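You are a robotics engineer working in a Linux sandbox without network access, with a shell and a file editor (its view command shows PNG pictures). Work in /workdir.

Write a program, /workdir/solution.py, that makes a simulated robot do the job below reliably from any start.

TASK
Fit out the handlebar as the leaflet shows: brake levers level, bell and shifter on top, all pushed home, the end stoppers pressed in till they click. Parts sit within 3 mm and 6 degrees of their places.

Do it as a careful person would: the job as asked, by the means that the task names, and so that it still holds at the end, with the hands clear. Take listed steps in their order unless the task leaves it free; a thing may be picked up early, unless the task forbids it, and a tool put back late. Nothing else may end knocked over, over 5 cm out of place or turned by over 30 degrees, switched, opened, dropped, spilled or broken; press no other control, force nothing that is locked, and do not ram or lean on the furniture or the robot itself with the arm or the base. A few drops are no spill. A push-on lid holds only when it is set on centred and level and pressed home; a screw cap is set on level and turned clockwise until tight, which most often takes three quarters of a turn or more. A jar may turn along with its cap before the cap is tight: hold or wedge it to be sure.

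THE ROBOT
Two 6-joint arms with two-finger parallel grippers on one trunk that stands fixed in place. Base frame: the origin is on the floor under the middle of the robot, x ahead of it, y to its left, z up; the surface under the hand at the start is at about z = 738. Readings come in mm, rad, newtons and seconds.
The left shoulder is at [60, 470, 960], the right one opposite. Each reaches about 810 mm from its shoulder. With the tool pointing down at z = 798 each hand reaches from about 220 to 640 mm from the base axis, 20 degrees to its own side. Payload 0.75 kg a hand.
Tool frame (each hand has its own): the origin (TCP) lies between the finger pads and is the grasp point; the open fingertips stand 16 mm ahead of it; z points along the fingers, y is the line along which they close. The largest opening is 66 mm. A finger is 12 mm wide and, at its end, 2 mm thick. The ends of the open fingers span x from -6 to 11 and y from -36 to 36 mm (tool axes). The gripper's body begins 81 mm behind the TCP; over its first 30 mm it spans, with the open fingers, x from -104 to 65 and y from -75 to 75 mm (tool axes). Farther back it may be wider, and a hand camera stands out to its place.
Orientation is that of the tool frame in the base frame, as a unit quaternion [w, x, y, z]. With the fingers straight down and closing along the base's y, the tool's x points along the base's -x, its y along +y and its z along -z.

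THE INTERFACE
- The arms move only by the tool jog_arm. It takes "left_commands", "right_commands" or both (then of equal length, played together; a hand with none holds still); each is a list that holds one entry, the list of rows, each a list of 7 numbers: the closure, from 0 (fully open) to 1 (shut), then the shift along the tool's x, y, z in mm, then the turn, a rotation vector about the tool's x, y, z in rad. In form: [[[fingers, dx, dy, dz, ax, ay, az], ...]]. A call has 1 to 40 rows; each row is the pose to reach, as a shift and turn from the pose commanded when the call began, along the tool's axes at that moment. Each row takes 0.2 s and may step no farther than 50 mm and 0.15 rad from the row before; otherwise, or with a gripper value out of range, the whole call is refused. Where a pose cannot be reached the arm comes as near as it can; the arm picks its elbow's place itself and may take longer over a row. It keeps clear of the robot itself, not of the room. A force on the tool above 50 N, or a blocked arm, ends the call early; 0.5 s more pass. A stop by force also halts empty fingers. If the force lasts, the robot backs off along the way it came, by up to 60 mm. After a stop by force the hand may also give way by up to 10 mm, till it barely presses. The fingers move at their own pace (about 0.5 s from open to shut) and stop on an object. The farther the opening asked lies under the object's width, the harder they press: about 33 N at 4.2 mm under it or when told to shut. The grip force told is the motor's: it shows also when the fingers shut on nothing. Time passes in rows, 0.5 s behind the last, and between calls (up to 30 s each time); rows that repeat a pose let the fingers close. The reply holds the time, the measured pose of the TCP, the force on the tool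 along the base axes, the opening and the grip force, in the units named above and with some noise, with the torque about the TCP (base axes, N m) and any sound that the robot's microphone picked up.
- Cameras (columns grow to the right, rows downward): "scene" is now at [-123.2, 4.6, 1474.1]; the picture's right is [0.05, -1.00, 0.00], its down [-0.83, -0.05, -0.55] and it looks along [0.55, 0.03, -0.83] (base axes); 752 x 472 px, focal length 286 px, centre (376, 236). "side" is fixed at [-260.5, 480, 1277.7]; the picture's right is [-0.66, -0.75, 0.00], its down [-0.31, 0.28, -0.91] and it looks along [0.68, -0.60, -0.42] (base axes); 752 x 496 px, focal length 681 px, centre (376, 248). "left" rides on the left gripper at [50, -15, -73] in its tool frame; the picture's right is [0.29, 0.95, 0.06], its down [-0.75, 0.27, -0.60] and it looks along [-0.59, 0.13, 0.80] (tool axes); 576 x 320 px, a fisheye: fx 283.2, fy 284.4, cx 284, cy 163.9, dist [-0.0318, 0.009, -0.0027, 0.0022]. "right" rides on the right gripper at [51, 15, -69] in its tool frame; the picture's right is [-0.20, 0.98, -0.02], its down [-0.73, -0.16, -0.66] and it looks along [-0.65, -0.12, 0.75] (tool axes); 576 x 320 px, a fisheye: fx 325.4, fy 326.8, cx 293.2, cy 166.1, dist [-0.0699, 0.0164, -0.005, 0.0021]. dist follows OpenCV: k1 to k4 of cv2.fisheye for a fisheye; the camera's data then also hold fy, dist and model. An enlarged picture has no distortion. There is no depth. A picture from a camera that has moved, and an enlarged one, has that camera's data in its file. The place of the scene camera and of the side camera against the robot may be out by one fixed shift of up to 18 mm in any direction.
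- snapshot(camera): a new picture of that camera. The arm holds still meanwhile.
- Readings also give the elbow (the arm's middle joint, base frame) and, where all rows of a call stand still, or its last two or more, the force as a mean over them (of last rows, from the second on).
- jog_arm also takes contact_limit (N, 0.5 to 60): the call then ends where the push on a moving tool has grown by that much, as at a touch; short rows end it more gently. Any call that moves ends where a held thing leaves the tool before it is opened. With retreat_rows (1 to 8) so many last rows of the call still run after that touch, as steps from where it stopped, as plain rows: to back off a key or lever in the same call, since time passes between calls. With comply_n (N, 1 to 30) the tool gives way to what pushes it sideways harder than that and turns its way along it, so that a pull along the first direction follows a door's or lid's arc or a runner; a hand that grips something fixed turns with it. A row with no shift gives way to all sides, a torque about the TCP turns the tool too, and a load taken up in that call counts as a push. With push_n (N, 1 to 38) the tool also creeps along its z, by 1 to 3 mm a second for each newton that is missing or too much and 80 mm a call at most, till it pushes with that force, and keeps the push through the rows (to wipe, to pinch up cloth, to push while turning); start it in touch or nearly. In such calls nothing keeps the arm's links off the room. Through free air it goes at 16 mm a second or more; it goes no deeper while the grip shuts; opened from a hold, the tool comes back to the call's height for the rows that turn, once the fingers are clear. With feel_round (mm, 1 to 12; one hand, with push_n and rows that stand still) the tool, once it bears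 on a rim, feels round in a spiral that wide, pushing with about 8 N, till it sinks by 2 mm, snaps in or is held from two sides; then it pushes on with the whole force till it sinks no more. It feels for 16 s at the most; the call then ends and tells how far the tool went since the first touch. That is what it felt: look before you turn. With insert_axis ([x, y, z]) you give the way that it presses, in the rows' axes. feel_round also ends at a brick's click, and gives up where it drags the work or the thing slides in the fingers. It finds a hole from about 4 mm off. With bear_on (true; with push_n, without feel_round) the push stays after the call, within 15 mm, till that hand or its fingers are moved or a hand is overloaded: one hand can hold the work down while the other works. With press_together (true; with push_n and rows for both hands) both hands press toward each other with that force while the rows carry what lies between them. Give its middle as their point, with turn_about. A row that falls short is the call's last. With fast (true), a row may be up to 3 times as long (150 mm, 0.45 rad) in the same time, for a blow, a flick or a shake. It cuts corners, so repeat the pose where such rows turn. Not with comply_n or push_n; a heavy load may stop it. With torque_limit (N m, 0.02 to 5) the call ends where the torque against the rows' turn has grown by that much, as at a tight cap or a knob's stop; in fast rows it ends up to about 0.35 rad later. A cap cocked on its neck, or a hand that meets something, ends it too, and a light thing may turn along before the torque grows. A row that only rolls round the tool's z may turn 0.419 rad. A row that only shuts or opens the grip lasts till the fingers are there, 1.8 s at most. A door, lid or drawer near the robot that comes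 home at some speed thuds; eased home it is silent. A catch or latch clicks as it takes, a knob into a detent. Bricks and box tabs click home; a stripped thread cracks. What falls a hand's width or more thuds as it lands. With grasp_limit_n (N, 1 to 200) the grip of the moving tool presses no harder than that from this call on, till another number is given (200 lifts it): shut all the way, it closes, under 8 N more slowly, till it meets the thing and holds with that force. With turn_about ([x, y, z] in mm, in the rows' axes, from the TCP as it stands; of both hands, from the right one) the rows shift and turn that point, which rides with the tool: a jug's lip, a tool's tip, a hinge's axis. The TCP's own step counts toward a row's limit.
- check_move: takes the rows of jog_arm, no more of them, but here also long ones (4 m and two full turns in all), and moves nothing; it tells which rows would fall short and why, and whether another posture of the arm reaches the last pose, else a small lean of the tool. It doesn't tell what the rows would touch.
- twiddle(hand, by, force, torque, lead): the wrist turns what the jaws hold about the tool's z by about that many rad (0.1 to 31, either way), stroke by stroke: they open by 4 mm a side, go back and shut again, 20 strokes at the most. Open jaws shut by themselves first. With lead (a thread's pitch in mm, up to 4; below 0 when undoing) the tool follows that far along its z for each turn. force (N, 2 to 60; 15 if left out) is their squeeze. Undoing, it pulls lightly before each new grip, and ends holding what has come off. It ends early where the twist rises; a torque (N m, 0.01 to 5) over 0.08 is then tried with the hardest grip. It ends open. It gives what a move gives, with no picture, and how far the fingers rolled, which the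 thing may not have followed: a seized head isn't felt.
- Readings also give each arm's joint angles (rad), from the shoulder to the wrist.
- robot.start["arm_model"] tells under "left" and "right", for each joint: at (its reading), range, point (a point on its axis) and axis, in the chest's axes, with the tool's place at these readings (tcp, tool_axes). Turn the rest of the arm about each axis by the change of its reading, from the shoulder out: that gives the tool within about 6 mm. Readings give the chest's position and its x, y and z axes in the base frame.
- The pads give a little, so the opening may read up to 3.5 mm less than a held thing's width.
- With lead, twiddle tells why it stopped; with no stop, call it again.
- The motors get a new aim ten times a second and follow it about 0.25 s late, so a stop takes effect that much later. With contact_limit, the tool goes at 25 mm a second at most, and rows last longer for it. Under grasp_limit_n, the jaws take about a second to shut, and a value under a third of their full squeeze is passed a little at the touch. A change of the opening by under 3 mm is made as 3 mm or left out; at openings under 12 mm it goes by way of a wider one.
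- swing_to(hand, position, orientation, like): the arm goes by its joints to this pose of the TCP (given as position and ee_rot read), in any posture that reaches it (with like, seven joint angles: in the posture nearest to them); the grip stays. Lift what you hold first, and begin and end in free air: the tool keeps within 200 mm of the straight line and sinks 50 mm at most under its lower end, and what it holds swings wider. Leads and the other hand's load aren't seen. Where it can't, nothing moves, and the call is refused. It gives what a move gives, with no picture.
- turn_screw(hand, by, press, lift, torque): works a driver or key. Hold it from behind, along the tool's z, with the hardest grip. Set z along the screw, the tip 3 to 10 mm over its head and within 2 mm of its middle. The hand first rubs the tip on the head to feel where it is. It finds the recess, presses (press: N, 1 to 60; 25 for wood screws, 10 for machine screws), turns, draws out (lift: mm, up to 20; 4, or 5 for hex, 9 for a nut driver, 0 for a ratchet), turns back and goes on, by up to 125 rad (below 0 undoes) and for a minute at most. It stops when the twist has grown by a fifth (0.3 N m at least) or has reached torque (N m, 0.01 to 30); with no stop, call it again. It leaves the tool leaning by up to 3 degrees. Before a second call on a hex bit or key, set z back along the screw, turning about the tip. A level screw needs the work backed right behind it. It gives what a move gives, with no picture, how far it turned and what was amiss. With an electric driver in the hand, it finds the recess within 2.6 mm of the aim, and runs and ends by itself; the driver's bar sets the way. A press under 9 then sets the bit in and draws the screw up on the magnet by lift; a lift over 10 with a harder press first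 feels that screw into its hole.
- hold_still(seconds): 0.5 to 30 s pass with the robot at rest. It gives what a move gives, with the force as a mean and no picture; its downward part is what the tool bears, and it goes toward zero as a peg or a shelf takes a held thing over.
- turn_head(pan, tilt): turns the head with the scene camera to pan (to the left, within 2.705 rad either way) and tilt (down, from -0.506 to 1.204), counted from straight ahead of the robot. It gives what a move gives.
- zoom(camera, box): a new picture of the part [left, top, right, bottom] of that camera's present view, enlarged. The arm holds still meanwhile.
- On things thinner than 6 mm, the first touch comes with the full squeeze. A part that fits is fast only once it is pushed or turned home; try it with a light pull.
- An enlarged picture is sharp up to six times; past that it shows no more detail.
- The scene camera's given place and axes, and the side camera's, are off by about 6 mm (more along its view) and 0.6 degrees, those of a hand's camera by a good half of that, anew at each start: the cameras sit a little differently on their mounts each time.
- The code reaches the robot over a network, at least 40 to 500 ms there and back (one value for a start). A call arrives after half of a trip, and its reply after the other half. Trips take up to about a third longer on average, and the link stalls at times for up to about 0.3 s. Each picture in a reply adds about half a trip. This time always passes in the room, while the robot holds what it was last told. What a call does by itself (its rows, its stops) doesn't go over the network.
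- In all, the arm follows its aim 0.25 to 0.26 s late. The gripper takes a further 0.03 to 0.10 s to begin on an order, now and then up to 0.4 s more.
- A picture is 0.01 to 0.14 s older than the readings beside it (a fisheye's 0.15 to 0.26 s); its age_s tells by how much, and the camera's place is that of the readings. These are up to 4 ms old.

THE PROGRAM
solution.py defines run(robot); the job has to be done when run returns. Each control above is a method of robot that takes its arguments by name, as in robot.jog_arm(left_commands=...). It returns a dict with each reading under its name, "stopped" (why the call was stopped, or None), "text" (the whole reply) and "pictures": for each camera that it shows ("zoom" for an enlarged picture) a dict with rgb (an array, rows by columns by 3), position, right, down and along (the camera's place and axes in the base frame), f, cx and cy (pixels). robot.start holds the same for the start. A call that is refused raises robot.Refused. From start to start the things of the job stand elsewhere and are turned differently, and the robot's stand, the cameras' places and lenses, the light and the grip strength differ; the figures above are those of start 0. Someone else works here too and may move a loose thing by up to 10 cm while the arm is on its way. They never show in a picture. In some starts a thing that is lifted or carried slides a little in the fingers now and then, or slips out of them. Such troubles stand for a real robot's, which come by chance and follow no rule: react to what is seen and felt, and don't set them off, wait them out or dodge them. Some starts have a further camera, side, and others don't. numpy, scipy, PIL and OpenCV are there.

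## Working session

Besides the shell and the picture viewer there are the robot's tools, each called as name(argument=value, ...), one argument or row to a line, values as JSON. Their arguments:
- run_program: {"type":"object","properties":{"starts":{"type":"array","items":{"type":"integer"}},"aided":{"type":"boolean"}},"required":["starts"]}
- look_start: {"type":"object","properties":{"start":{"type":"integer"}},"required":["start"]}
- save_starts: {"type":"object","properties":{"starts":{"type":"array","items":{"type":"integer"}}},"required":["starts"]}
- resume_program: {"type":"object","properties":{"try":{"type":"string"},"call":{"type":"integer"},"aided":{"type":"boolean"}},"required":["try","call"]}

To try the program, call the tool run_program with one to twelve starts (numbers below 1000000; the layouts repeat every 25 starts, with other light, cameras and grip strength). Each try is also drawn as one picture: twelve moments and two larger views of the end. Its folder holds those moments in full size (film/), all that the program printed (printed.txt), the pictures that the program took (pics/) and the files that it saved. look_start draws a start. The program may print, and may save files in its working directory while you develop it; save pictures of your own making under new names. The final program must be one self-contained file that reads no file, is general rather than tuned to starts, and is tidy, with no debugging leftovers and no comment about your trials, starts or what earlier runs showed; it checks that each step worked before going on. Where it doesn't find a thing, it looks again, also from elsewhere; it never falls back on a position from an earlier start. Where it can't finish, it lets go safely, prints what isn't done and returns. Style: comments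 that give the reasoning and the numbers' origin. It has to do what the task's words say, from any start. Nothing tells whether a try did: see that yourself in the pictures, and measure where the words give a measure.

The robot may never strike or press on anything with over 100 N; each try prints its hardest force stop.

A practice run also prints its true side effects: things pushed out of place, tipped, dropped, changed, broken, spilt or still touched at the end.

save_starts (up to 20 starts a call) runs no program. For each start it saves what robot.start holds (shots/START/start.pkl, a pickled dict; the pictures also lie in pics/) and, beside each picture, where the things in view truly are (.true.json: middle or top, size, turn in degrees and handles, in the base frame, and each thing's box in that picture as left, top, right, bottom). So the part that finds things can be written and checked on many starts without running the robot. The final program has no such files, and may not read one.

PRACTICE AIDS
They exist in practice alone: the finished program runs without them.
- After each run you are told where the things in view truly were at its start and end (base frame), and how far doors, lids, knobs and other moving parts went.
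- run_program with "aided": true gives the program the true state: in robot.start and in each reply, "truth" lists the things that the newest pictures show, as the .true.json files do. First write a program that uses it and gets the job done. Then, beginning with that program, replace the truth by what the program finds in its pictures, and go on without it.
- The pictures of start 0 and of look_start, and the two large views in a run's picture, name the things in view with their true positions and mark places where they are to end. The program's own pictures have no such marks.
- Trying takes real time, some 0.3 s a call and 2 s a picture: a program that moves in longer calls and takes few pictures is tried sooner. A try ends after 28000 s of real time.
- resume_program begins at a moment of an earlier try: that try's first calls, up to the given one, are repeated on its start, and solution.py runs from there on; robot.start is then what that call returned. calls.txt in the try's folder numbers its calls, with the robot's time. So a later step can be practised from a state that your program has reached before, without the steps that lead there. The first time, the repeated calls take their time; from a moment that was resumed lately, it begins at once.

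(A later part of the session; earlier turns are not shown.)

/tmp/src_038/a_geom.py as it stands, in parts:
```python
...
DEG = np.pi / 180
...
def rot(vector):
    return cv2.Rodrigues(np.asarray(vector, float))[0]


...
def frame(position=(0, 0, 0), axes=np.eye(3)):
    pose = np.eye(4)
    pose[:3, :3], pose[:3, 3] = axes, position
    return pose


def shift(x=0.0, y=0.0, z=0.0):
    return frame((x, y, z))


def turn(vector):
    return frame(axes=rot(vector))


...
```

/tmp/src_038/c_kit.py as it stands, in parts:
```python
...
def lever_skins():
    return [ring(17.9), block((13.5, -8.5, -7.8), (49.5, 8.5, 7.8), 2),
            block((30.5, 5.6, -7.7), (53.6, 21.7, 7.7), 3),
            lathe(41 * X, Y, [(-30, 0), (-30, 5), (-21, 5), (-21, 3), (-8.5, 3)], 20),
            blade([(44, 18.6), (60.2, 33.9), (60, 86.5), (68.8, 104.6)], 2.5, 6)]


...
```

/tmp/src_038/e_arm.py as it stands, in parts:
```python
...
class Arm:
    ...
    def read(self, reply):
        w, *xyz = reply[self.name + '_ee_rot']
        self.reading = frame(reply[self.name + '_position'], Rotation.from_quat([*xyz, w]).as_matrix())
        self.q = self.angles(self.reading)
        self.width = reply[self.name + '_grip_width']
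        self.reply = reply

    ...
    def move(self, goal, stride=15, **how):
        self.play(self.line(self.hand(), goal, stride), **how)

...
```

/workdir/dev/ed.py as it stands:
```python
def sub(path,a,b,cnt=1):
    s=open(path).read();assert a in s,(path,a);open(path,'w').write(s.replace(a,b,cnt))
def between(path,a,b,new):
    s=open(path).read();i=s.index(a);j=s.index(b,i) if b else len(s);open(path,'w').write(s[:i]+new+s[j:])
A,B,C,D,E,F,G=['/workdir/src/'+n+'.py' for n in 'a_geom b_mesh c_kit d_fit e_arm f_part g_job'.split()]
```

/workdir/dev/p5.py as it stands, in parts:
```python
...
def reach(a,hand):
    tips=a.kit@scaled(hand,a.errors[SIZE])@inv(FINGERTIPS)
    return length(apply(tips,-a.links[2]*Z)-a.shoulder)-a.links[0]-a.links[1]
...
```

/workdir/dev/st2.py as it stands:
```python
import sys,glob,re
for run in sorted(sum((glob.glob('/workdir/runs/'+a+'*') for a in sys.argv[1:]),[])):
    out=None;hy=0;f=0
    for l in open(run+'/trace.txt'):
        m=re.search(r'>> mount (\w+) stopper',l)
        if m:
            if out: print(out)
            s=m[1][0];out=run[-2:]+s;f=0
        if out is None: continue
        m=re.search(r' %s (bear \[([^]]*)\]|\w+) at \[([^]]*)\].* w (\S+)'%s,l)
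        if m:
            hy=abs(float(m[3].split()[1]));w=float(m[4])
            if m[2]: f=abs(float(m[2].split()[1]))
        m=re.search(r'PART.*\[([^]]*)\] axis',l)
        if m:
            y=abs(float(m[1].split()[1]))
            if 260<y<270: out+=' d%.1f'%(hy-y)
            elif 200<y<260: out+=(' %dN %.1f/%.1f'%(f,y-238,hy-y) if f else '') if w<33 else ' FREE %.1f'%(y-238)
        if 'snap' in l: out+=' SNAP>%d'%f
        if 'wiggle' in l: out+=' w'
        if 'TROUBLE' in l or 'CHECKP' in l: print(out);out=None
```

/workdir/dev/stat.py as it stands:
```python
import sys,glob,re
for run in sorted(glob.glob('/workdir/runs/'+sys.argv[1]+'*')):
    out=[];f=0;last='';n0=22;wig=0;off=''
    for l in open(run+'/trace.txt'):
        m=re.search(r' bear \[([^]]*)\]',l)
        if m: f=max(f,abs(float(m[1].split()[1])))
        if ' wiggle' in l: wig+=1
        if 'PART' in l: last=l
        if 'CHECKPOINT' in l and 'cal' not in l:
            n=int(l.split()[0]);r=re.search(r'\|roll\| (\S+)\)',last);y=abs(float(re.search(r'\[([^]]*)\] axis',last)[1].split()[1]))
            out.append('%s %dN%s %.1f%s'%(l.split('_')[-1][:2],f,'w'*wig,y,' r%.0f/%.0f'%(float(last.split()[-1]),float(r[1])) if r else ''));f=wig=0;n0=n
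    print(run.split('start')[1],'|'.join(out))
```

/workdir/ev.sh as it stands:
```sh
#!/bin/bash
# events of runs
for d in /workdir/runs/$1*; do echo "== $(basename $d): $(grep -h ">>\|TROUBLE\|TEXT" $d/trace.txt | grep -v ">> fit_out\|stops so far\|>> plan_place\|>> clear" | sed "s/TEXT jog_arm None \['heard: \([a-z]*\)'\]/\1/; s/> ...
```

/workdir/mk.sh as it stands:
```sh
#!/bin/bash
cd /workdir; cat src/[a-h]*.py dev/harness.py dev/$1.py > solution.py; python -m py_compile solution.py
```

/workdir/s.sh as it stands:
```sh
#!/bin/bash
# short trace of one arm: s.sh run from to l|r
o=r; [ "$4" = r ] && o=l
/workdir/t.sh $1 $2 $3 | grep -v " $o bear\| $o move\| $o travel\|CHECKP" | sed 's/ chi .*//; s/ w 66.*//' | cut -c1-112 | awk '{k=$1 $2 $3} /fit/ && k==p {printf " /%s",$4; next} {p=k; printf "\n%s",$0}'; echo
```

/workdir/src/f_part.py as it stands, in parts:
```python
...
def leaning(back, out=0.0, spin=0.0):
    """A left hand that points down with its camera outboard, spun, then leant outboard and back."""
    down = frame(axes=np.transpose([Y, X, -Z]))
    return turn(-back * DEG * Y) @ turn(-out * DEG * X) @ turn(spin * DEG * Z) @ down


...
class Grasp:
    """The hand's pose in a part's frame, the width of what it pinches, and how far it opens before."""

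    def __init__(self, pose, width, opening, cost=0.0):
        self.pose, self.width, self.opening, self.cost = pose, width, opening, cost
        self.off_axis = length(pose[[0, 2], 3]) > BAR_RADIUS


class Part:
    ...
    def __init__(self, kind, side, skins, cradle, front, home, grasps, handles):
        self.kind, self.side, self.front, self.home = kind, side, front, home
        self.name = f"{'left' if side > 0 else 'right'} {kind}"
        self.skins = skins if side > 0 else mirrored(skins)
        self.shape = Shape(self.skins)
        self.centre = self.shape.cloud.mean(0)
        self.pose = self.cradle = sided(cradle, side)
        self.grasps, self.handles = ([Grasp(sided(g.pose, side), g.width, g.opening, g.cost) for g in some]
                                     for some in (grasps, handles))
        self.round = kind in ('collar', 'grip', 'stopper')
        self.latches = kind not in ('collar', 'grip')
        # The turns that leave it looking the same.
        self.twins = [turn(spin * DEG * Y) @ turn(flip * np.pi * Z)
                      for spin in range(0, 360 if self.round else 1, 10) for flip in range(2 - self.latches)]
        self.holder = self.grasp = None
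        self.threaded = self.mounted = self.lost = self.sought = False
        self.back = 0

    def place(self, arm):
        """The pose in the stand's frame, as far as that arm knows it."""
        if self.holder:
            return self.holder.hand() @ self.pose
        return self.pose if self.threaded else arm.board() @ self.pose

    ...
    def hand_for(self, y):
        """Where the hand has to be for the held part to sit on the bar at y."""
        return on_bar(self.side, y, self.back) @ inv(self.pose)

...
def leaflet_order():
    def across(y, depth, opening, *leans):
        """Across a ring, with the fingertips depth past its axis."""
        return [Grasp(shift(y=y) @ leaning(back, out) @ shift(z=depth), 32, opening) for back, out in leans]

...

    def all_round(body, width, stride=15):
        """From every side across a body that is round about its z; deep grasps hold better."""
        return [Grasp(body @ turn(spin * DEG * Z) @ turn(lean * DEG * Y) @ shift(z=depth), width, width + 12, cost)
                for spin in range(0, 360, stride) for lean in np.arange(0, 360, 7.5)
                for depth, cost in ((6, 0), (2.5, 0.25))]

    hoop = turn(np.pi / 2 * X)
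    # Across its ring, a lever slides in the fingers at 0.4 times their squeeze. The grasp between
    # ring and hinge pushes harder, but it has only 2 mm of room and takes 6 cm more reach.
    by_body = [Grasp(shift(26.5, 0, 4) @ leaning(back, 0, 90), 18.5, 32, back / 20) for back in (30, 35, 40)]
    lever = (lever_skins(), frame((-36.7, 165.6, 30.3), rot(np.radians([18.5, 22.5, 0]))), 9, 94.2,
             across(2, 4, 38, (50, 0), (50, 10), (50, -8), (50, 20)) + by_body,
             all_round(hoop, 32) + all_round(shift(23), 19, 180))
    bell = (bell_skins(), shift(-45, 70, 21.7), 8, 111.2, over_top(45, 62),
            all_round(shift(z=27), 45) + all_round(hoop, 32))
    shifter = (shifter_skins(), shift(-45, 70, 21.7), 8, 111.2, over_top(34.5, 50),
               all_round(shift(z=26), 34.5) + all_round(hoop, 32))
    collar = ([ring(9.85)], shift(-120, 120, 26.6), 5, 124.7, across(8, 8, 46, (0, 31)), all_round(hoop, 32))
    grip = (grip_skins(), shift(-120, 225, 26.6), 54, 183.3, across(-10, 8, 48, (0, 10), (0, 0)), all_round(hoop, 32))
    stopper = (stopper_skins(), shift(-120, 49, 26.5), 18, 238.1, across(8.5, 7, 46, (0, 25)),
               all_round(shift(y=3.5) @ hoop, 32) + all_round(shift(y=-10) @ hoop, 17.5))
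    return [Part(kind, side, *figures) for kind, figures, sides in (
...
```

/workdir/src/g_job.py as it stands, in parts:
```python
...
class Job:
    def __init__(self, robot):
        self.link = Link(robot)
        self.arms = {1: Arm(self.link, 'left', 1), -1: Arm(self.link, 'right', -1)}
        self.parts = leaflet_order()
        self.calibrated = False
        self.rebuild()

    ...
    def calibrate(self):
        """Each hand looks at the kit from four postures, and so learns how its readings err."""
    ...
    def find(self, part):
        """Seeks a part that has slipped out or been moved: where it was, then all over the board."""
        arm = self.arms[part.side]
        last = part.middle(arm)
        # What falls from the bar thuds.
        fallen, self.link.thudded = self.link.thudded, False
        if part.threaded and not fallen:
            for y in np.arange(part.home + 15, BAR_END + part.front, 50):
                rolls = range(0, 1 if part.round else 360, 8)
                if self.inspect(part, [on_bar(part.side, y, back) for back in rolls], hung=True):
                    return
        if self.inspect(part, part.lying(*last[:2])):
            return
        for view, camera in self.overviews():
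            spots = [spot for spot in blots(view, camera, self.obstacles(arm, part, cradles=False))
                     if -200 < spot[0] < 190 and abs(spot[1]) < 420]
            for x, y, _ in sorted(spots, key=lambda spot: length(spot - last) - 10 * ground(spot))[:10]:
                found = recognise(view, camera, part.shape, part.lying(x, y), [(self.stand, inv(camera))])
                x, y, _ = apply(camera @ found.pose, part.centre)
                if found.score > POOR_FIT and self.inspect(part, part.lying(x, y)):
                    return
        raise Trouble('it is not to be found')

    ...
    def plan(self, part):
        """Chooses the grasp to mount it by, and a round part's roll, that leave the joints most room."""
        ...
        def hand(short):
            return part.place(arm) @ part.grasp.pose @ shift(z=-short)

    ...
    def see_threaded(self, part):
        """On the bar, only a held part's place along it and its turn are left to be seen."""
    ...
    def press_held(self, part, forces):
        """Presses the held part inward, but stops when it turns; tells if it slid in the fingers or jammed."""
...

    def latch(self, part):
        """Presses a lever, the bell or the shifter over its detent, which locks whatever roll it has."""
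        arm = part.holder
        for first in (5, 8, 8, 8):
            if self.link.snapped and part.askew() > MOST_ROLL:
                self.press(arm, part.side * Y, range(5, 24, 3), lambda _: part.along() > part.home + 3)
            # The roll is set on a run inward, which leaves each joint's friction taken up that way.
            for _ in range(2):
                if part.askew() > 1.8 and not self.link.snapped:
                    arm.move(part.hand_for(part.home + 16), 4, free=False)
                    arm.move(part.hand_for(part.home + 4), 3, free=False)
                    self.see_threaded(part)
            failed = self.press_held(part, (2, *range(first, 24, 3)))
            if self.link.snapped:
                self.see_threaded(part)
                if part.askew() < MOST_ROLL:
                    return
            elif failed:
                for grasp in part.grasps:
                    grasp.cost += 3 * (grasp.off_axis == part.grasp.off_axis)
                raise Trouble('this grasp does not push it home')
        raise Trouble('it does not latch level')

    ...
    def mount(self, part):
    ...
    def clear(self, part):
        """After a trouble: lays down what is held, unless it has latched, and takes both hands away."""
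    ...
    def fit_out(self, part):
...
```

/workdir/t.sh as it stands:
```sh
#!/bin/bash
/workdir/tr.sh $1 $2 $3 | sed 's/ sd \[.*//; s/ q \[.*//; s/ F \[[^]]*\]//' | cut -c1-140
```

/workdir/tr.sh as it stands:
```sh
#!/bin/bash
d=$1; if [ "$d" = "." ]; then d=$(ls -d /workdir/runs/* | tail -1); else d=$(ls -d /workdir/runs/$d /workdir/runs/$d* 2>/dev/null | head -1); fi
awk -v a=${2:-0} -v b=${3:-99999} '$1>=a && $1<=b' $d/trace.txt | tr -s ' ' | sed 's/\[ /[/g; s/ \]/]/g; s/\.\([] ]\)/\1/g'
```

```bash
cd /workdir; ls runs/041_start52 | grep -v cp_; ls runs/041_start52/film; ./ev.sh 041 30 | sed 's/[0-9]* snap;//g; s/[0-9]* [lr]\.[a-z]*;//g; s/0 calibrate;//'; python dev/st2.py 041; python dev/stat.py 041
```

```text
calls.txt
film
film.png
log.pkl
pics
printed.txt
solution.py
trace.txt
00_0s.png
01_39s.png
02_65s.png
03_110s.png
04_141s.png
05_199s.png
06_254s.png
07_351s.png
08_439s.png
09_613s.png
10_719s.png
11_811s.png
== 041_start50: 374 wiggle
== 041_start52: 228 TROUBLE mount it is not ho;
== 041_start53: 134 wiggle225 wiggle292 wiggle295 wiggle298 wiggle303 wiggle
== 041_start54: 358 wiggle
== 041_start57: 96 wiggle
== 041_start60: 268 wiggle333 wiggle422 wiggle
== 041_start65: 135 wiggle192 wiggle399 press_stopper l.l.stopper;
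== 041_start68: 69 TROUBLE mount it is not whe;73 find73 inspect259 wiggle278 TROUBLE mount it is not ho;306 (l.hand): the held thing l;306 TROUBLE mount stopped in r;310 find310 inspect322 (l.hand): the held thing l;322 TROUBLE mount stopped in r;326 find326 inspect332 TROUBLE mount it is not wh;336 calibrate;358 find358 inspect366 inspect370 inspect374 inspect378 inspect
== 041_start69: 228 wiggle
== 041_start71: 207 wiggle210 wiggle264 wiggle409 wiggle416 wiggle493 press_stopper r.r.stopper;
== 041_start73: 94 wiggle311 (r.hand): the held thing l;311 TROUBLE mount stopped in r;315 find315 inspect
== 041_start74: 137 wiggle236 wiggle270 wiggle
50l d5.9 w w 8N 1.0/4.7 11N 1.1/4.6 14N 0.9/4.8 SNAP>14 FREE 0.0
50r d6.0 8N 1.4/6.0 11N 1.3/5.6 SNAP>11 FREE 0.2
52l d4.1 8N 0.7/4.1 SNAP>8 FREE 0.0
52r d5.9 SNAP>0 FREE 0.2
53l d4.1 8N 1.2/3.5 11N 0.9/4.0 SNAP>11 FREE 0.1
53r d4.8 8N 1.8/4.5 11N 1.8/4.6 14N 1.7/4.6 SNAP>14 FREE 0.3
54l d6.3 w w SNAP>5 FREE -0.2
54r d4.3 SNAP>5 FREE 0.2
57l d4.4 SNAP>5 FREE -0.1
57r d4.6 SNAP>0 FREE 0.1
60l d6.8 8N 0.6/6.0 11N 0.4/5.9 14N 0.5/5.7 17N 0.7/5.8 SNAP>17 FREE 0.0
60r d5.7 w w 8N 1.5/5.1 11N 0.6/5.9 14N 0.9/5.3 SNAP>14 FREE 0.1
65l d4.4 8N 1.0/3.8 11N 0.6/4.3 14N 0.7/3.9 17N 0.7/3.9 20N 0.9/3.7 FREE 1.7 SNAP>14 5N 0.2/39.9
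65r d5.8 8N 1.9/5.6 11N 2.0/5.4 14N 1.7/5.5 SNAP>14 FREE 0.3
68l d5.6 SNAP>0 FREE -0.2
68r d6.1 SNAP>5 FREE 0.0
69l d5.5 8N 0.0/5.6 11N 0.2/5.5 14N 0.5/5.0 17N 0.6/5.3 SNAP>17 FREE 0.6
69r d6.2 8N 1.9/4.8 11N 1.9/5.7 14N 1.5/6.0 SNAP>14 FREE 0.5
71l d4.5 w w w w 8N 0.4/3.7 11N 0.3/4.1 14N 0.2/4.0 SNAP>14 FREE 0.1
71r d3.2 8N 1.9/3.4 11N 1.9/3.1 14N 2.0/3.1 17N 2.2/3.1 20N 2.1/3.2 FREE 2.5 SNAP>17 5N 0.6/38.6
73l d6.7 SNAP>5 FREE 0.0
73r d6.1 SNAP>5 FREE 0.0
74l d5.6 SNAP>5 FREE 0.3
74r d5.9 8N 1.2/5.5 SNAP>8 FREE 0.4
50 le 11N 94.1|le 11N 94.2|be 11N 111.3|sh 17N 111.5|co 6N 125.0|co 5N 125.3|gr 5N 183.3|gr 5N 185.2|st 17Nww 238.0|st 14N 238.2
52 le 8N 94.0|le 8N 94.3|be 11N 111.1|sh 8N 111.2|23 6N 128.1|co 0N 126.6|co 5N 125.8|gr 5N 183.8|gr 5N 183.5|st 8N 238.0|st 5N 238.2
53 le 8N 94.3|le 8N 94.4|be 8Nww 111.3|sh 14N 111.5|co 5Nww 125.3|co 6N 125.6|gr 5Nwwwwwwww 184.3|gr 5N 184.4|st 14N 238.1|st 17N 238.3
54 le 8N 94.1|le 8N 94.3|be 11N 111.2|sh 11N 111.5|co 5N 127.0|co 6N 126.3|gr 5N 184.0|gr 5N 183.4|st 5Nww 237.8|st 5N 238.2
57 le 14N 94.3|le 17Nww 94.4|be 20N 111.4|sh 14N 111.4|co 5N 125.7|co 5N 125.4|gr 5N 184.2|gr 5N 183.5|st 8N 237.9|st 5N 238.1
60 le 11N 94.2|le 11N 94.2|be 14N 111.5|sh 14N 111.7|co 6N 125.4|co 5Nww 125.5|gr 5N 183.9|gr 5Nww 184.1|st 17N 238.0|st 17Nww 238.1
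65 le 8N 94.2|le 8N 93.9|be 14Nww 111.6|sh 14Nww 111.5|co 5N 125.7|co 5N 125.5|gr 5N 183.7|gr 5N 183.5|st 20N 238.2|st 17N 238.3
68 le 8N 94.3|73 0N 94.3|77 0N 94.3|le 8N 94.3|be 5N 111.5|sh 14N 111.2|co 5N 125.2|28 6Nww 128.2|co 5N 125.8|31 0N 223.0|31 0N 223.0|32 0N 334.3|33 0N 334.3|33 0N 334.3|38 0N 334.3|gr 5N 184.2|gr 6N 182.0|st 5N 237.8|st 8N 238.0
69 le 11N 94.2|le 8N 94.6|be 11N 111.3|sh 11N 111.1|co 5Nww 125.0|co 5N 127.0|gr 6N 184.3|gr 5N 182.0|st 17N 238.6|st 14N 238.5
71 le 8N 94.7|le 11N 94.7|be 17N 111.3|sh 14Nwwww 111.3|co 5Nww 124.7|co 5N 125.7|gr 6N 183.9|gr 6N 184.4|st 14Nwwww 238.1|st 20N 238.6
73 le 11N 94.0|le 11Nww 94.1|be 8N 111.4|sh 5N 111.6|co 5N 125.1|co 6N 125.7|gr 5N 183.7|31 0N 226.5|31 0N 226.5|gr 5N 183.1|st 8N 238.0|st 8N 238.0
74 le 11N 94.0|le 11N 94.1|be 14Nww 111.4|sh 14N 111.5|co 5Nww 125.4|co 5Nww 125.5|gr 5N 183.9|gr 5N 184.1|st 5N 238.3|st 11N 238.4
```

View /workdir/runs/041_start68/film.png

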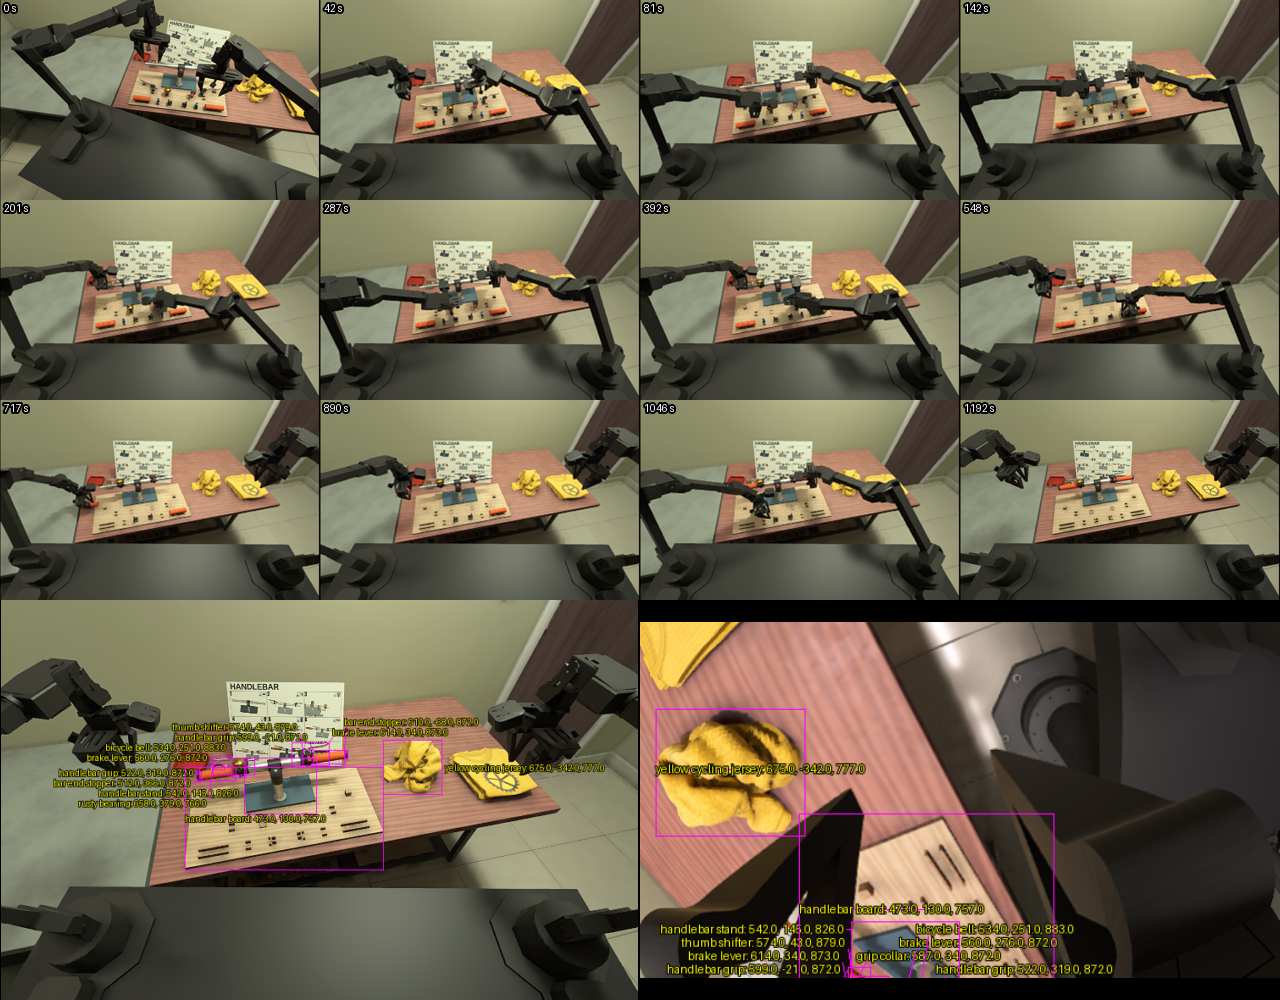

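```bash
cd /workdir && ./s.sh 038_start35 395 402 r | grep -v fit; ./s.sh 041_start68 297 333 l | grep -v "fit stand"; ./s.sh 041_start73 305 312 r | grep -v fit
```

```text
395 r travel at [-118.6 -213.4 64.5] err [0.7 -0.9 0.9] [-0 -0.4 -0.4] P [-0 1 -6] w 47.8
396 PART right grip [-214.2 -224 -99.4] axis [0.4 0.5] roll 0.0
397 r move at [-118.5 -214.5 37.3] err [0.3 -0.5 0.7] [-0.1 -0.2 -0.2] P [1 1 -8] w 47.8
398 PART right grip [-214.3 -224.1 -99.2] axis [0.3 -0] roll -0.0
399 r move at [-118.6 -214.6 19] err [0.3 -0.5 0.4] [0.3 0.3 -0] P [2 1 -10] w 47.8
401 TEXT jog_arm stopped in row 8 (right hand): the held thing left the tool; the commanded pose is now the meas
401 TROUBLE mount stopped in row 8 (right hand): the held thing left the tool; the commanded pose is now the mea
401 >> clear right grip
402 r move at [-122.6 -216.7 96.5] err [-4.3 -1.8 -10.2] [-0.6 1.3 -0] P [-2 -0 18] w 0.0

297 l travel at [-120.7 214.9 63.7] err [-0.1 0.5 0] [-0 0 0.2] P [1 -0 -9] w 48.3
298 fit grip 0.77 n95 [-0.2 -0.5 0.8] [1.5 -0 0.6] /0.78
298 PART left grip [-216.2 223.8 -98.4] axis [-0.9 1.5] roll -0.0
299 l move at [-119.8 212.3 37.4] err [0.9 -1.3 0.3] [-0.2 -0.1 0] P [1 -1 -2] w 48.3
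300 fit grip 0.69 n95 [-0 1.2 1.1] [-0.4 -0 0] /0.70
300 PART left grip [-216.3 225 -97.3] axis [-0.9 1.1] roll -0.0
301 l move at [-122 215.1 36] err [-1.2 0.3 -1.3] [0.1 0.2 0] P [1 -0 1] w 48.3
302 l move at [-120.7 215.6 20.7] err [0.1 0.5 0.4] [0 -0.1 -0] P [1 -0 -10] w 48.3
304 l move at [-121.2 215.3 64.1] err [-0.6 -0.4 -1.4] [-0.1 0.3 0.2] P [0 1 11] w 28.5
305 fit grip 0.65 n86 [-1.8 -1.4 2] [3.5 -0 1.4] /0.63
305 PART left grip [-218.4 223 -51.8] axis [-2.4 4.6] roll 0.3
306 TEXT jog_arm stopped in row 14 (left hand): the held thing left the tool; the commanded pose is now the meas
306 TROUBLE mount stopped in row 14 (left hand): the held thing left the tool; the commanded pose is now the mea
306 >> clear left grip
307 l move at [67.7 321.1 170.7] err [-1.7 -1.6 3.6] [-0 -0.3 -0.3] P [-0 2 8] w 0.0
308 l travel at [-33.7 259.4 202.5] err [-3.7 -0.6 2.5] [-0.4 -0.2 -0.1] P [1 1 -0] w 0.0
310 >> find left grip
310 >> inspect left grip
311 l travel at [60.4 339.5 108] err [2.9 -0.6 7.1] [-0.1 -0.6 -0.1] P [5 -1 -11] w 65.7
312 fit grip 0.76 n69 [0.3 0.4 1.4] [2.1 0.5 -0.5] /0.74 /0.80 /0.81
313 l travel at [58.1 340.7 191] err [0.6 0.6 1] [-0.1 -0.1 0.1] P [-2 -0 7] w 65.7
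314 l travel at [-30.7 261.6 200.1] err [-0.7 1.6 0.1] [-0 0.1 0.1] P [-2 -0 1] w 65.7
314 >> mount left grip
315 l travel at [59.8 338.3 45.6] err [0.6 0.4 -0.2] [0.1 -0 -0.2] P [1 -2 -5] w 47.9
316 fit grip 0.75 n103 [-0.3 -0.7 2] [1.7 -0 0.2] /0.75
316 PART left grip [-37 334.4 -114.4] axis [0.5 -8.7] roll 1.0
317 l move at [59 328.9 21.5] err [0.6 1.1 -0.9] [0 0.1 -0.1] P [1 -2 -11] w 47.9
318 fit grip 0.73 n117 [0.2 -0.1 -0.2] [-0.2 0 -0] /0.73
318 PART left grip [-36.8 334.3 -114.5] axis [0.5 -8.9] roll 1.0
319 l move at [60.3 321.2 5.4] err [2 -0.7 0.1] [-0.1 -0.3 0.2] P [-0 -2 -6] w 47.9
320 l move at [58.7 322.5 4.6] err [0.4 0.7 -0.7] [0.1 0.1 0.1] P [-1 1 1] w 47.9
322 TEXT jog_arm stopped in row 9 (left hand): the held thing left the tool; the commanded pose is now the measu
322 TROUBLE mount stopped in row 9 (left hand): the held thing left the tool; the commanded pose is now the meas
322 >> clear left grip
323 l move at [52.4 338.4 79.6] err [-5.9 1.2 -11.6] [0.2 1.5 -0.1] P [-2 3 14] w 0.0
324 l travel at [-33.3 261 192.3] err [-3.3 1 -7.7] [-0 1.4 -0.2] P [1 1 4] w 0.0
326 >> find left grip
326 >> inspect left grip
327 l travel at [50.6 345.2 110] err [3.6 -1.1 9] [0 -1.1 0.3] P [5 -2 -14]
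328 fit grip 0.81 n71 [-0.3 -0.5 1] [-2.7 -3.4 -1] /0.78 /0.77 /0.75
329 l travel at [47.6 345.5 192.7] err [0.6 -0.8 2.7] [0.1 -0.4 0] P [-2 0 5]
330 l travel at [-28.9 258.6 201.9] err [1.1 -1.4 1.9] [-0.2 -0.7 0] P [-3 0 2]
330 >> mount left grip
331 l travel at [57.6 332.2 47.2] err [0.7 -1.2 1.6] [-0.1 -0.2 -0.3] P [2 -1 -6] w 47.9
332 fit grip 0.15 n16 [-8.6 1.5 4.8] [-0.2 0 -1.3] /0.10
332 TROUBLE mount it is not where it should be
332 >> clear left grip
333 l move at [57.6 350.3 88] err [0.1 0.8 -0.7] [0.1 -0 -0.1] P [-1 2 6] w 47.9

305 r travel at [-116.2 -217.1 66.3] err [0.9 -0.4 2.6] [0.1 -0.3 0] P [1 1 -8] w 48.2
306 PART right grip [-213 -226.6 -100.7] axis [-0.3 0.4] roll 0.0
307 r move at [-117 -217.1 33.9] err [0.8 -0.4 -1.3] [-0.3 -0 0.1] P [1 2 -10] w 48.2
308 PART right grip [-212.8 -226.5 -100.6] axis [-0.5 -0] roll -0.0
309 r move at [-116.9 -216 16.9] err [0.7 0.5 -0.2] [0.1 -0.1 -0.1] P [0 1 -7] w 48.2
311 TEXT jog_arm stopped in row 9 (right hand): the held thing left the tool; the commanded pose is now the meas
311 TROUBLE mount stopped in row 9 (right hand): the held thing left the tool; the commanded pose is now the mea
311 >> clear right grip
312 r move at [-121.8 -219.6 90.3] err [-3.9 -4.2 -14.1] [-1 1.1 0.2] P [-3 -3 22] w 0.0
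```

```bash
cd /workdir && python cs.py 300 4 041/68:328,332,360,363,368,372,376,380 && ./t.sh 041_start68 358 386 | grep -v "CHECK" | sed 's/ chi.*//; s/ err.*//' | awk '/fit/{printf " %s",$4;next}{printf "\n%s",$0}'
```

```text
358 r travel at [-29.4 -261.1 198.8]
358 >> find left grip
358 >> inspect left grip
359 l travel at [51.3 338.6 107] 0.59 0.50 0.49 0.56
361 l travel at [47.4 340.4 190.4]
362 l travel at [-30 259.4 200.2] 0.51 0.49 0.51 0.50 0.46 0.50 0.58 0.58
366 >> inspect left grip
367 l travel at [73.7 170 107.7] 0.55 0.55 0.56 0.58
369 l travel at [71.4 171.7 189.3]
370 l travel at [-29.6 260.2 200.2] 0.37 0.44 0.41 0.45 0.59 0.59 0.59 0.39
370 >> inspect left grip
371 l travel at [-138 240.1 118.2] 0.46 0.40 0.46 0.42
373 l travel at [-140.7 243.6 189.7]
374 l travel at [-30 260.2 199.8] 0.74 0.75 0.48 0.74
374 >> inspect left grip
375 l travel at [9.6 428 107.9] 0.37 0.44 0.47 0.44
377 l travel at [4.2 429.8 190.6]
378 l travel at [-29.6 260.7 200.4] 0.61 0.61 0.62 0.58
378 >> inspect left grip
379 l travel at [196.9 409.1 106.6] 0.84 0.84 0.84 0.84
381 l travel at [195.1 409.3 189.1]
382 l travel at [-29.2 259.9 200.1]
382 >> mount left grip
383 l travel at [218.3 387.6 38.4] 0.69 0.68
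384 PART left grip [120.4 398.2 -124] axis [-17.7 -0.8] roll 1.1
385 l move at [218.7 387.9 10.7] 0.66 0.66
386 PART left grip [120.3 398 -123.2] axis [-17.8 0.3] roll 1.1
```

View /workdir/v/o.png

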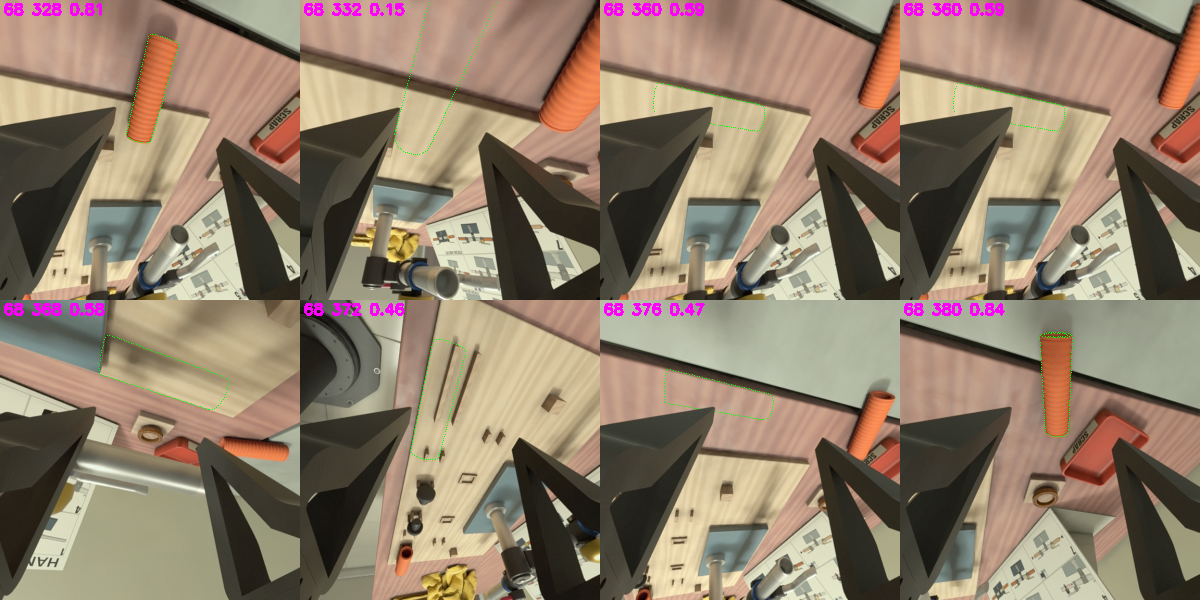

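```bash
cd /workdir && cat > dev/t16.py <<'EOF'
_latch=Job.latch
def latch(self,part):
    arm=part.holder;place=part.place(arm)
    arm.move(arm.hand()@turn(part.side*18*DEG*Z),free=False)
    part.pose=inv(arm.hand())@place
    self.see_threaded(part)
    _latch(self,part)
Job.latch=latch
def main(rb):
    job=Job(rb);job.calibrate()
    for p in job.parts[:2]:
        p.grasps=p.grasps[:4]
        for g in p.grasps: g.pose=shift(y=p.side*1.5)@g.pose
        try:
            job.plan(p);job.mount(p)
        except Trouble as e:
            print(e);job.clear(p);job.link.snapped=False
EOF
./mk.sh t16
```

```text
(no output)
```

run_program(
  starts=[34,46,26,35],
  aided=true,
)

```text
start 34: the program ran to its end; ended at 258 s after 132 calls; force stops 0; side effects: none; picture: runs/042_start34/film.png
truly, at the start (base frame, mm): grip collar middle [327.0, 131.0, 784.0], turned 4.0 degrees; handlebar grip middle [320.0, 234.0, 784.0], turned -176.0 degrees; grip collar middle [343.0, -105.0, 784.0], turned 4.0 degrees; handlebar grip middle [350.0, -209.0, 784.0], turned -176.0 degrees; brake lever middle [431.0, 219.0, 788.0], turned 8.0 degrees; bicycle bell middle [400.0, 86.0, 790.0], turned 4.0 degrees; bar end stopper middle [332.0, 57.0, 784.0], turned 4.0 degrees; brake lever middle [458.0, -178.0, 788.0], turned 0.0 degrees; thumb shifter middle [402.0, -52.0, 785.0], turned 4.0 degrees; bar end stopper middle [338.0, -32.0, 784.0], turned 4.0 degrees; handlebar board middle [453.0, 21.0, 762.0], turned -86.0 degrees; handlebar stand middle [527.0, 26.0, 833.0], turned -86.0 degrees
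truly, at the end (base frame, mm): grip collar middle [327.0, 131.0, 784.0], turned 4.0 degrees; handlebar grip middle [320.0, 234.0, 784.0], turned -176.0 degrees; grip collar middle [344.0, -105.0, 784.0], turned 4.0 degrees; handlebar grip middle [351.0, -209.0, 784.0], turned -176.0 degrees; brake lever middle [533.0, 282.0, 852.0], turned -25.0 degrees; bicycle bell middle [400.0, 86.0, 790.0], turned 4.0 degrees; bar end stopper middle [332.0, 57.0, 784.0], turned 4.0 degrees; brake lever middle [584.0, -99.0, 881.0], turned 4.0 degrees; thumb shifter middle [403.0, -52.0, 785.0], turned 4.0 degrees; bar end stopper middle [339.0, -32.0, 784.0], turned 4.0 degrees; handlebar stand middle [528.0, 26.0, 833.0], turned -86.0 degrees; handlebar board middle [454.0, 21.0, 762.0], turned -86.0 degrees; rusty bearing middle [673.0, 242.0, 770.0], turned 94.0 degrees; yellow cycling jersey middle [586.0, -475.0, 781.0], its own corners (two of the hem, then the upper outer ends) [[615.0, -533.0, 748.0], [565.0, -486.0, 748.0], [590.0, -369.0, 748.0], [624.0, -448.0, 747.0]], the middle of its top edge [607.0, -458.0, 823.0], 17% lying open; scrap tray middle [681.0, 347.0, 759.0], turned -86.0 degrees; handlebar leaflet middle [819.0, -39.0, 875.0], turned -69.0 degrees
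this grasp does not push it home

start 46: the program ran to its end; ended at 280 s after 133 calls; force stops 0; side effects: none; picture: runs/042_start46/film.png
truly, at the start (base frame, mm): grip collar middle [344.0, 127.0, 784.0], turned -7.0 degrees; handlebar grip middle [355.0, 225.0, 784.0], turned 173.0 degrees; grip collar middle [318.0, -97.0, 784.0], turned -7.0 degrees; handlebar grip middle [307.0, -195.0, 784.0], turned 173.0 degrees; brake lever middle [457.0, 191.0, 788.0], turned -2.0 degrees; bicycle bell middle [405.0, 72.0, 790.0], turned -7.0 degrees; bar end stopper middle [336.0, 57.0, 784.0], turned -7.0 degrees; brake lever middle [414.0, -186.0, 788.0], turned -11.0 degrees; thumb shifter middle [392.0, -78.0, 786.0], turned -18.0 degrees; bar end stopper middle [326.0, -28.0, 784.0], turned -7.0 degrees; handlebar stand middle [513.0, -6.0, 831.0], turned -97.0 degrees; handlebar board middle [443.0, 2.0, 763.0], turned -97.0 degrees
truly, at the end (base frame, mm): grip collar middle [344.0, 127.0, 784.0], turned -7.0 degrees; handlebar grip middle [355.0, 225.0, 784.0], turned 173.0 degrees; grip collar middle [318.0, -97.0, 784.0], turned -7.0 degrees; handlebar grip middle [307.0, -195.0, 784.0], turned 173.0 degrees; brake lever middle [572.0, 111.0, 876.0], turned -7.0 degrees; bicycle bell middle [405.0, 72.0, 790.0], turned -7.0 degrees; bar end stopper middle [336.0, 57.0, 784.0], turned -7.0 degrees; brake lever middle [543.0, -134.0, 877.0], turned -7.0 degrees; thumb shifter middle [392.0, -78.0, 786.0], turned -18.0 degrees; bar end stopper middle [326.0, -28.0, 784.0], turned -7.0 degrees; handlebar stand middle [513.0, -6.0, 831.0], turned -97.0 degrees; handlebar board middle [443.0, 2.0, 763.0], turned -97.0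 degrees; rusty bearing middle [700.0, 178.0, 772.0], turned 83.0 degrees; yellow cycling jersey middle [484.0, -510.0, 783.0], its own corners (two of the hem, then the upper outer ends) [[501.0, -572.0, 750.0], [460.0, -517.0, 750.0], [507.0, -406.0, 750.0], [525.0, -490.0, 749.0]], the middle of its top edge [507.0, -497.0, 825.0], 17% lying open; scrap tray middle [772.0, 264.0, 761.0], turned -130.0 degrees; handlebar leaflet middle [770.0, -165.0, 872.0], turned -90.0 degrees

start 26: the program ran to its end; ended at 236 s after 126 calls; force stops 0; side effects: none; picture: runs/042_start26/film.png
truly, at the start (base frame, mm): grip collar middle [292.0, 135.0, 784.0], turned 6.0 degrees; handlebar grip middle [282.0, 236.0, 784.0], turned -174.0 degrees; grip collar middle [315.0, -96.0, 784.0], turned 6.0 degrees; handlebar grip middle [325.0, -197.0, 784.0], turned -174.0 degrees; brake lever middle [391.0, 225.0, 789.0], turned 10.0 degrees; bicycle bell middle [367.0, 116.0, 791.0], turned 1.0 degrees; bar end stopper middle [299.0, 63.0, 784.0], turned 6.0 degrees; brake lever middle [430.0, -165.0, 789.0], turned 1.0 degrees; thumb shifter middle [370.0, -20.0, 786.0], turned 11.0 degrees; bar end stopper middle [308.0, -24.0, 784.0], turned 6.0 degrees; handlebar stand middle [491.0, 38.0, 833.0], turned -84.0 degrees; handlebar board middle [419.0, 31.0, 763.0], turned -84.0 degrees
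truly, at the end (base frame, mm): grip collar middle [292.0, 135.0, 784.0], turned 6.0 degrees; handlebar grip middle [282.0, 236.0, 784.0], turned -174.0 degrees; grip collar middle [315.0, -96.0, 784.0], turned 6.0 degrees; handlebar grip middle [325.0, -197.0, 784.0], turned -174.0 degrees; brake lever middle [525.0, 169.0, 880.0], turned 6.0 degrees; bicycle bell middle [368.0, 116.0, 791.0], turned 1.0 degrees; bar end stopper middle [299.0, 63.0, 784.0], turned 6.0 degrees; brake lever middle [551.0, -83.0, 881.0], turned 6.0 degrees; thumb shifter middle [370.0, -20.0, 786.0], turned 11.0 degrees; bar end stopper middle [308.0, -24.0, 784.0], turned 6.0 degrees; handlebar stand middle [492.0, 38.0, 833.0], turned -84.0 degrees; handlebar board middle [419.0, 31.0, 763.0], turned -84.0 degrees; rusty bearing middle [633.0, 258.0, 771.0], turned 96.0 degrees; yellow cycling jersey middle [567.0, -460.0, 783.0], its own corners (two of the hem, then the upper outer ends) [[598.0, -518.0, 749.0], [546.0, -472.0, 749.0], [568.0, -354.0, 749.0], [604.0, -432.0, 749.0]], the middle of its top edge [587.0, -443.0, 825.0], 17% lying open; scrap tray middle [679.0, 372.0, 760.0], turned -89.0 degrees; handlebar leaflet middle [730.0, -11.0, 882.0], turned -73.0 degrees

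start 35: the program ran to its end; ended at 233 s after 125 calls; force stops 0; side effects: none; picture: runs/042_start35/film.png
truly, at the start (base frame, mm): grip collar middle [286.0, 63.0, 775.0], turned 14.0 degrees; handlebar grip middle [262.0, 162.0, 775.0], turned -166.0 degrees; grip collar middle [340.0, -164.0, 775.0], turned 14.0 degrees; handlebar grip middle [364.0, -264.0, 775.0], turned -166.0 degrees; brake lever middle [373.0, 166.0, 779.0], turned 18.0 degrees; bicycle bell middle [364.0, 32.0, 781.0], turned 14.0 degrees; bar end stopper middle [303.0, -8.0, 775.0], turned 14.0 degrees; brake lever middle [464.0, -217.0, 779.0], turned 9.0 degrees; thumb shifter middle [404.0, -126.0, 777.0], turned 12.0 degrees; bar end stopper middle [323.0, -94.0, 775.0], turned 14.0 degrees; handlebar stand middle [498.0, -6.0, 824.0], turned -76.0 degrees; handlebar board middle [427.0, -23.0, 754.0], turned -76.0 degrees; rusty bearing middle [607.0, 231.0, 762.0], turned 104.0 degrees; scrap tray middle [582.0, 346.0, 751.0], turned -35.0 degrees
truly, at the end (base frame, mm): grip collar middle [286.0, 63.0, 775.0], turned 13.0 degrees; handlebar grip middle [262.0, 162.0, 775.0], turned -167.0 degrees; grip collar middle [340.0, -164.0, 775.0], turned 13.0 degrees; handlebar grip middle [364.0, -264.0, 775.0], turned -167.0 degrees; brake lever middle [514.0, 128.0, 872.0], turned 13.0 degrees; bicycle bell middle [364.0, 32.0, 781.0], turned 13.0 degrees; bar end stopper middle [303.0, -8.0, 775.0], turned 13.0 degrees; brake lever middle [573.0, -120.0, 871.0], turned 13.0 degrees; thumb shifter middle [404.0, -126.0, 777.0], turned 12.0 degrees; bar end stopper middle [324.0, -94.0, 775.0], turned 13.0 degrees; handlebar stand middle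 [498.0, -7.0, 824.0], turned -77.0 degrees; handlebar board middle [427.0, -24.0, 754.0], turned -77.0 degrees; rusty bearing middle [607.0, 231.0, 762.0], turned 104.0 degrees; yellow cycling jersey middle [640.0, -490.0, 773.0], its own corners (two of the hem, then the upper outer ends) [[678.0, -543.0, 739.0], [621.0, -505.0, 739.0], [626.0, -385.0, 739.0], [673.0, -457.0, 739.0]], the middle of its top edge [657.0, -470.0, 815.0], 17% lying open; scrap tray middle [582.0, 346.0, 751.0], turned -35.0 degrees
```

```bash
cd /workdir && python dev/st3.py lever 042; ./ev.sh 042; for s in 26 34 35 46; do grep "PART" runs/042_start$s/trace.txt | awk '{ if ($0 ~ /\) \[[-0-9. ]* -?(9[0-9]|10[0-9])\.?[0-9]* /) print }' | sed 's/.*|roll| \([-0-9.]*\)).*roll \(.*\)/\1,\2/' | tr '\n' ' '; echo; done
```

```text
26l z28.9 short -0.1 side 1.6 w 29.0 8:96.4/-5.2 5:94.3/-4.7  SNAP
26r z27.7 short -1.4 side 1.5 w 29.0 8:101.2/-5.0 11:99.9/-5.0 5:94.3/-4.2  SNAP
34l z27.8 short 0.3 side 0.4 w 29.4 8:100.2/-4.7 11:100.0/-4.9 14:99.3/-5.2   this grasp does not push
34r z27.7 short 0.2 side 0.6 w 29.6 8:99.9/-4.5 11:98.5/-5.1 14:98.2/-4.6 5:94.5/-3.7  SNAP
35l z28.3 short 0.1 side 0.3 w 28.8 8:99.3/-4.6 11:96.0/-4.5 5:94.4/-3.9  SNAP
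35r z28.1 short 0.3 side 1.2 w 29.0 8:98.3/-4.6 5:94.5/-4.7  SNAP
46l z26.4 short 0.9 side 0.5 w 27.9 8:100.3/-5.6 11:95.8/-5.4 5:94.3/-5.4  SNAP
46r z27.6 short -0.7 side 0.2 w 27.9 8:104.0/-5.3 11:101.0/-4.9 5:94.9/-4.2  SNAP
== 042_start26: 0 calibrate;22 l.lever;64 snap;74 r.lever;114 snap;
== 042_start34: 0 calibrate;22 l.lever;66 TROUBLE mount this grasp does not push it home;67 (l.hand): the held thing l.the tool; the comman;74 r.lever;120 snap;
== 042_start35: 0 calibrate;22 l.lever;66 snap;78 r.lever;115 snap;
== 042_start46: 0 calibrate;22 l.lever;65 snap;77 r.lever;121 snap;
0.7,-0.3 0.3,0.4 0.3,1.0 0.5,1.0 1.3,0.7 0.0,-0.1 1.0,-0.2 0.3,0.4 0.3,0.4 0.0,-0.1 0.0,-0.2 
18.8,22.1 18.8,22.0 0.7,-0.3 0.2,-0.2 -0.4,0.3 -0.4,0.4 -0.4,0.4 18.1,22.2 0.0,0.3 0.9,0.4 0.2,0.9 0.2,0.9 0.2,0.9 0.7,0.5 0.7,0.4 
0.7,1.4 1.0,-0.3 0.3,0.3 0.3,0.1 0.7,-0.0 0.7,-0.1 0.0,-0.0 0.3,-0.2 0.3,0.1 -0.2,-0.4 0.7,-0.4 
18.9,22.3 0.7,0.6 1.8,1.8 1.8,2.5 2.5,2.1 2.8,2.0 2.1,1.9 0.7,-0.2 1.1,0.4 1.1,1.4 1.1,1.0 0.5,0.9 1.4,1.2 
```

```bash
cd /workdir && cat > /tmp/e.py <<'EOF'
exec(open('dev/ed.py').read())
sub(G,'''    def latch(self, part):''','''    def twist(self, part, degrees):
        """Turns the hand about its fingers, with the part against its detent; the bar keeps it from following."""
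        arm = part.holder
        if degrees:
            arm.move(part.hand_for(part.home - 1), 3, free=False)
            place = part.place(arm)
            arm.move(arm.hand() @ turn(part.side * degrees * DEG * Z), free=False)
            part.pose = inv(arm.hand()) @ place

    def latch(self, part):''')
sub(G,'''            failed = self.press_held(part, (2, *range(first, 24, 3)))
''','''            self.twist(part, part.grasp.twist)
            failed = self.press_held(part, (2, *range(first, 24, 3)))
            self.twist(part, -part.grasp.twist)
''')
sub(G,"grasp.cost += 3 * (grasp.off_axis == part.grasp.off_axis)","grasp.cost += 4 * (grasp.off_axis == part.grasp.off_axis and grasp.twist == part.grasp.twist)")
sub(F,'''    def __init__(self, pose, width, opening, cost=0.0):
        self.pose, self.width, self.opening, self.cost = pose, width, opening, cost
''','''    def __init__(self, pose, width, opening, cost=0.0, twist=0):
        self.pose, self.width, self.opening, self.cost, self.twist = pose, width, opening, cost, twist
''')
sub(F,"g.width, g.opening, g.cost) for g in some]","g.width, g.opening, g.cost, g.twist) for g in some]")
between(F,"    # Across its ring, a lever slides","    bell = (",'''    # Across its ring, a lever slides in the fingers at about 0.4 times their squeeze, too little for
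    # the stiffest detents. The grasp between ring and hinge pushes harder, but it has only 2 mm of
    # room and takes 6 cm more reach. Beyond that reach, the pinch on the ring is twisted till one
    # finger bears on the ring's outer edge, which gives half as much again.
    by_ring = across(2, 4, 38, (50, 0), (50, 10), (50, -8), (50, 20))
    by_body = [Grasp(shift(26.5, 0, 4) @ leaning(back, 0, 90), 18.5, 32, back / 20) for back in (35, 40)]
    by_edge = [Grasp(shift(y=1.5) @ grasp.pose, 32, 38, 3, 18) for grasp in by_ring]
    lever = (lever_skins(), frame((-36.7, 165.6, 30.3), rot(np.radians([18.5, 22.5, 0]))), 9, 94.2,
             by_ring + by_body + by_edge, all_round(hoop, 32) + all_round(shift(23), 19, 180))
''')
sub(G,"if -200 < spot[0] < 190 and abs(spot[1]) < 420]","if -200 < spot[0] < 235 and abs(spot[1]) < 450]")
EOF
python /tmp/e.py; cat > dev/t16.py <<'EOF'
def main(rb):
    job=Job(rb)
    for p in job.parts[:2]:
        for g in p.grasps: g.cost=0 if g.twist else g.cost+3.5
        job.fit_out(p)
EOF
./mk.sh t16
```

```text
(no output)
```

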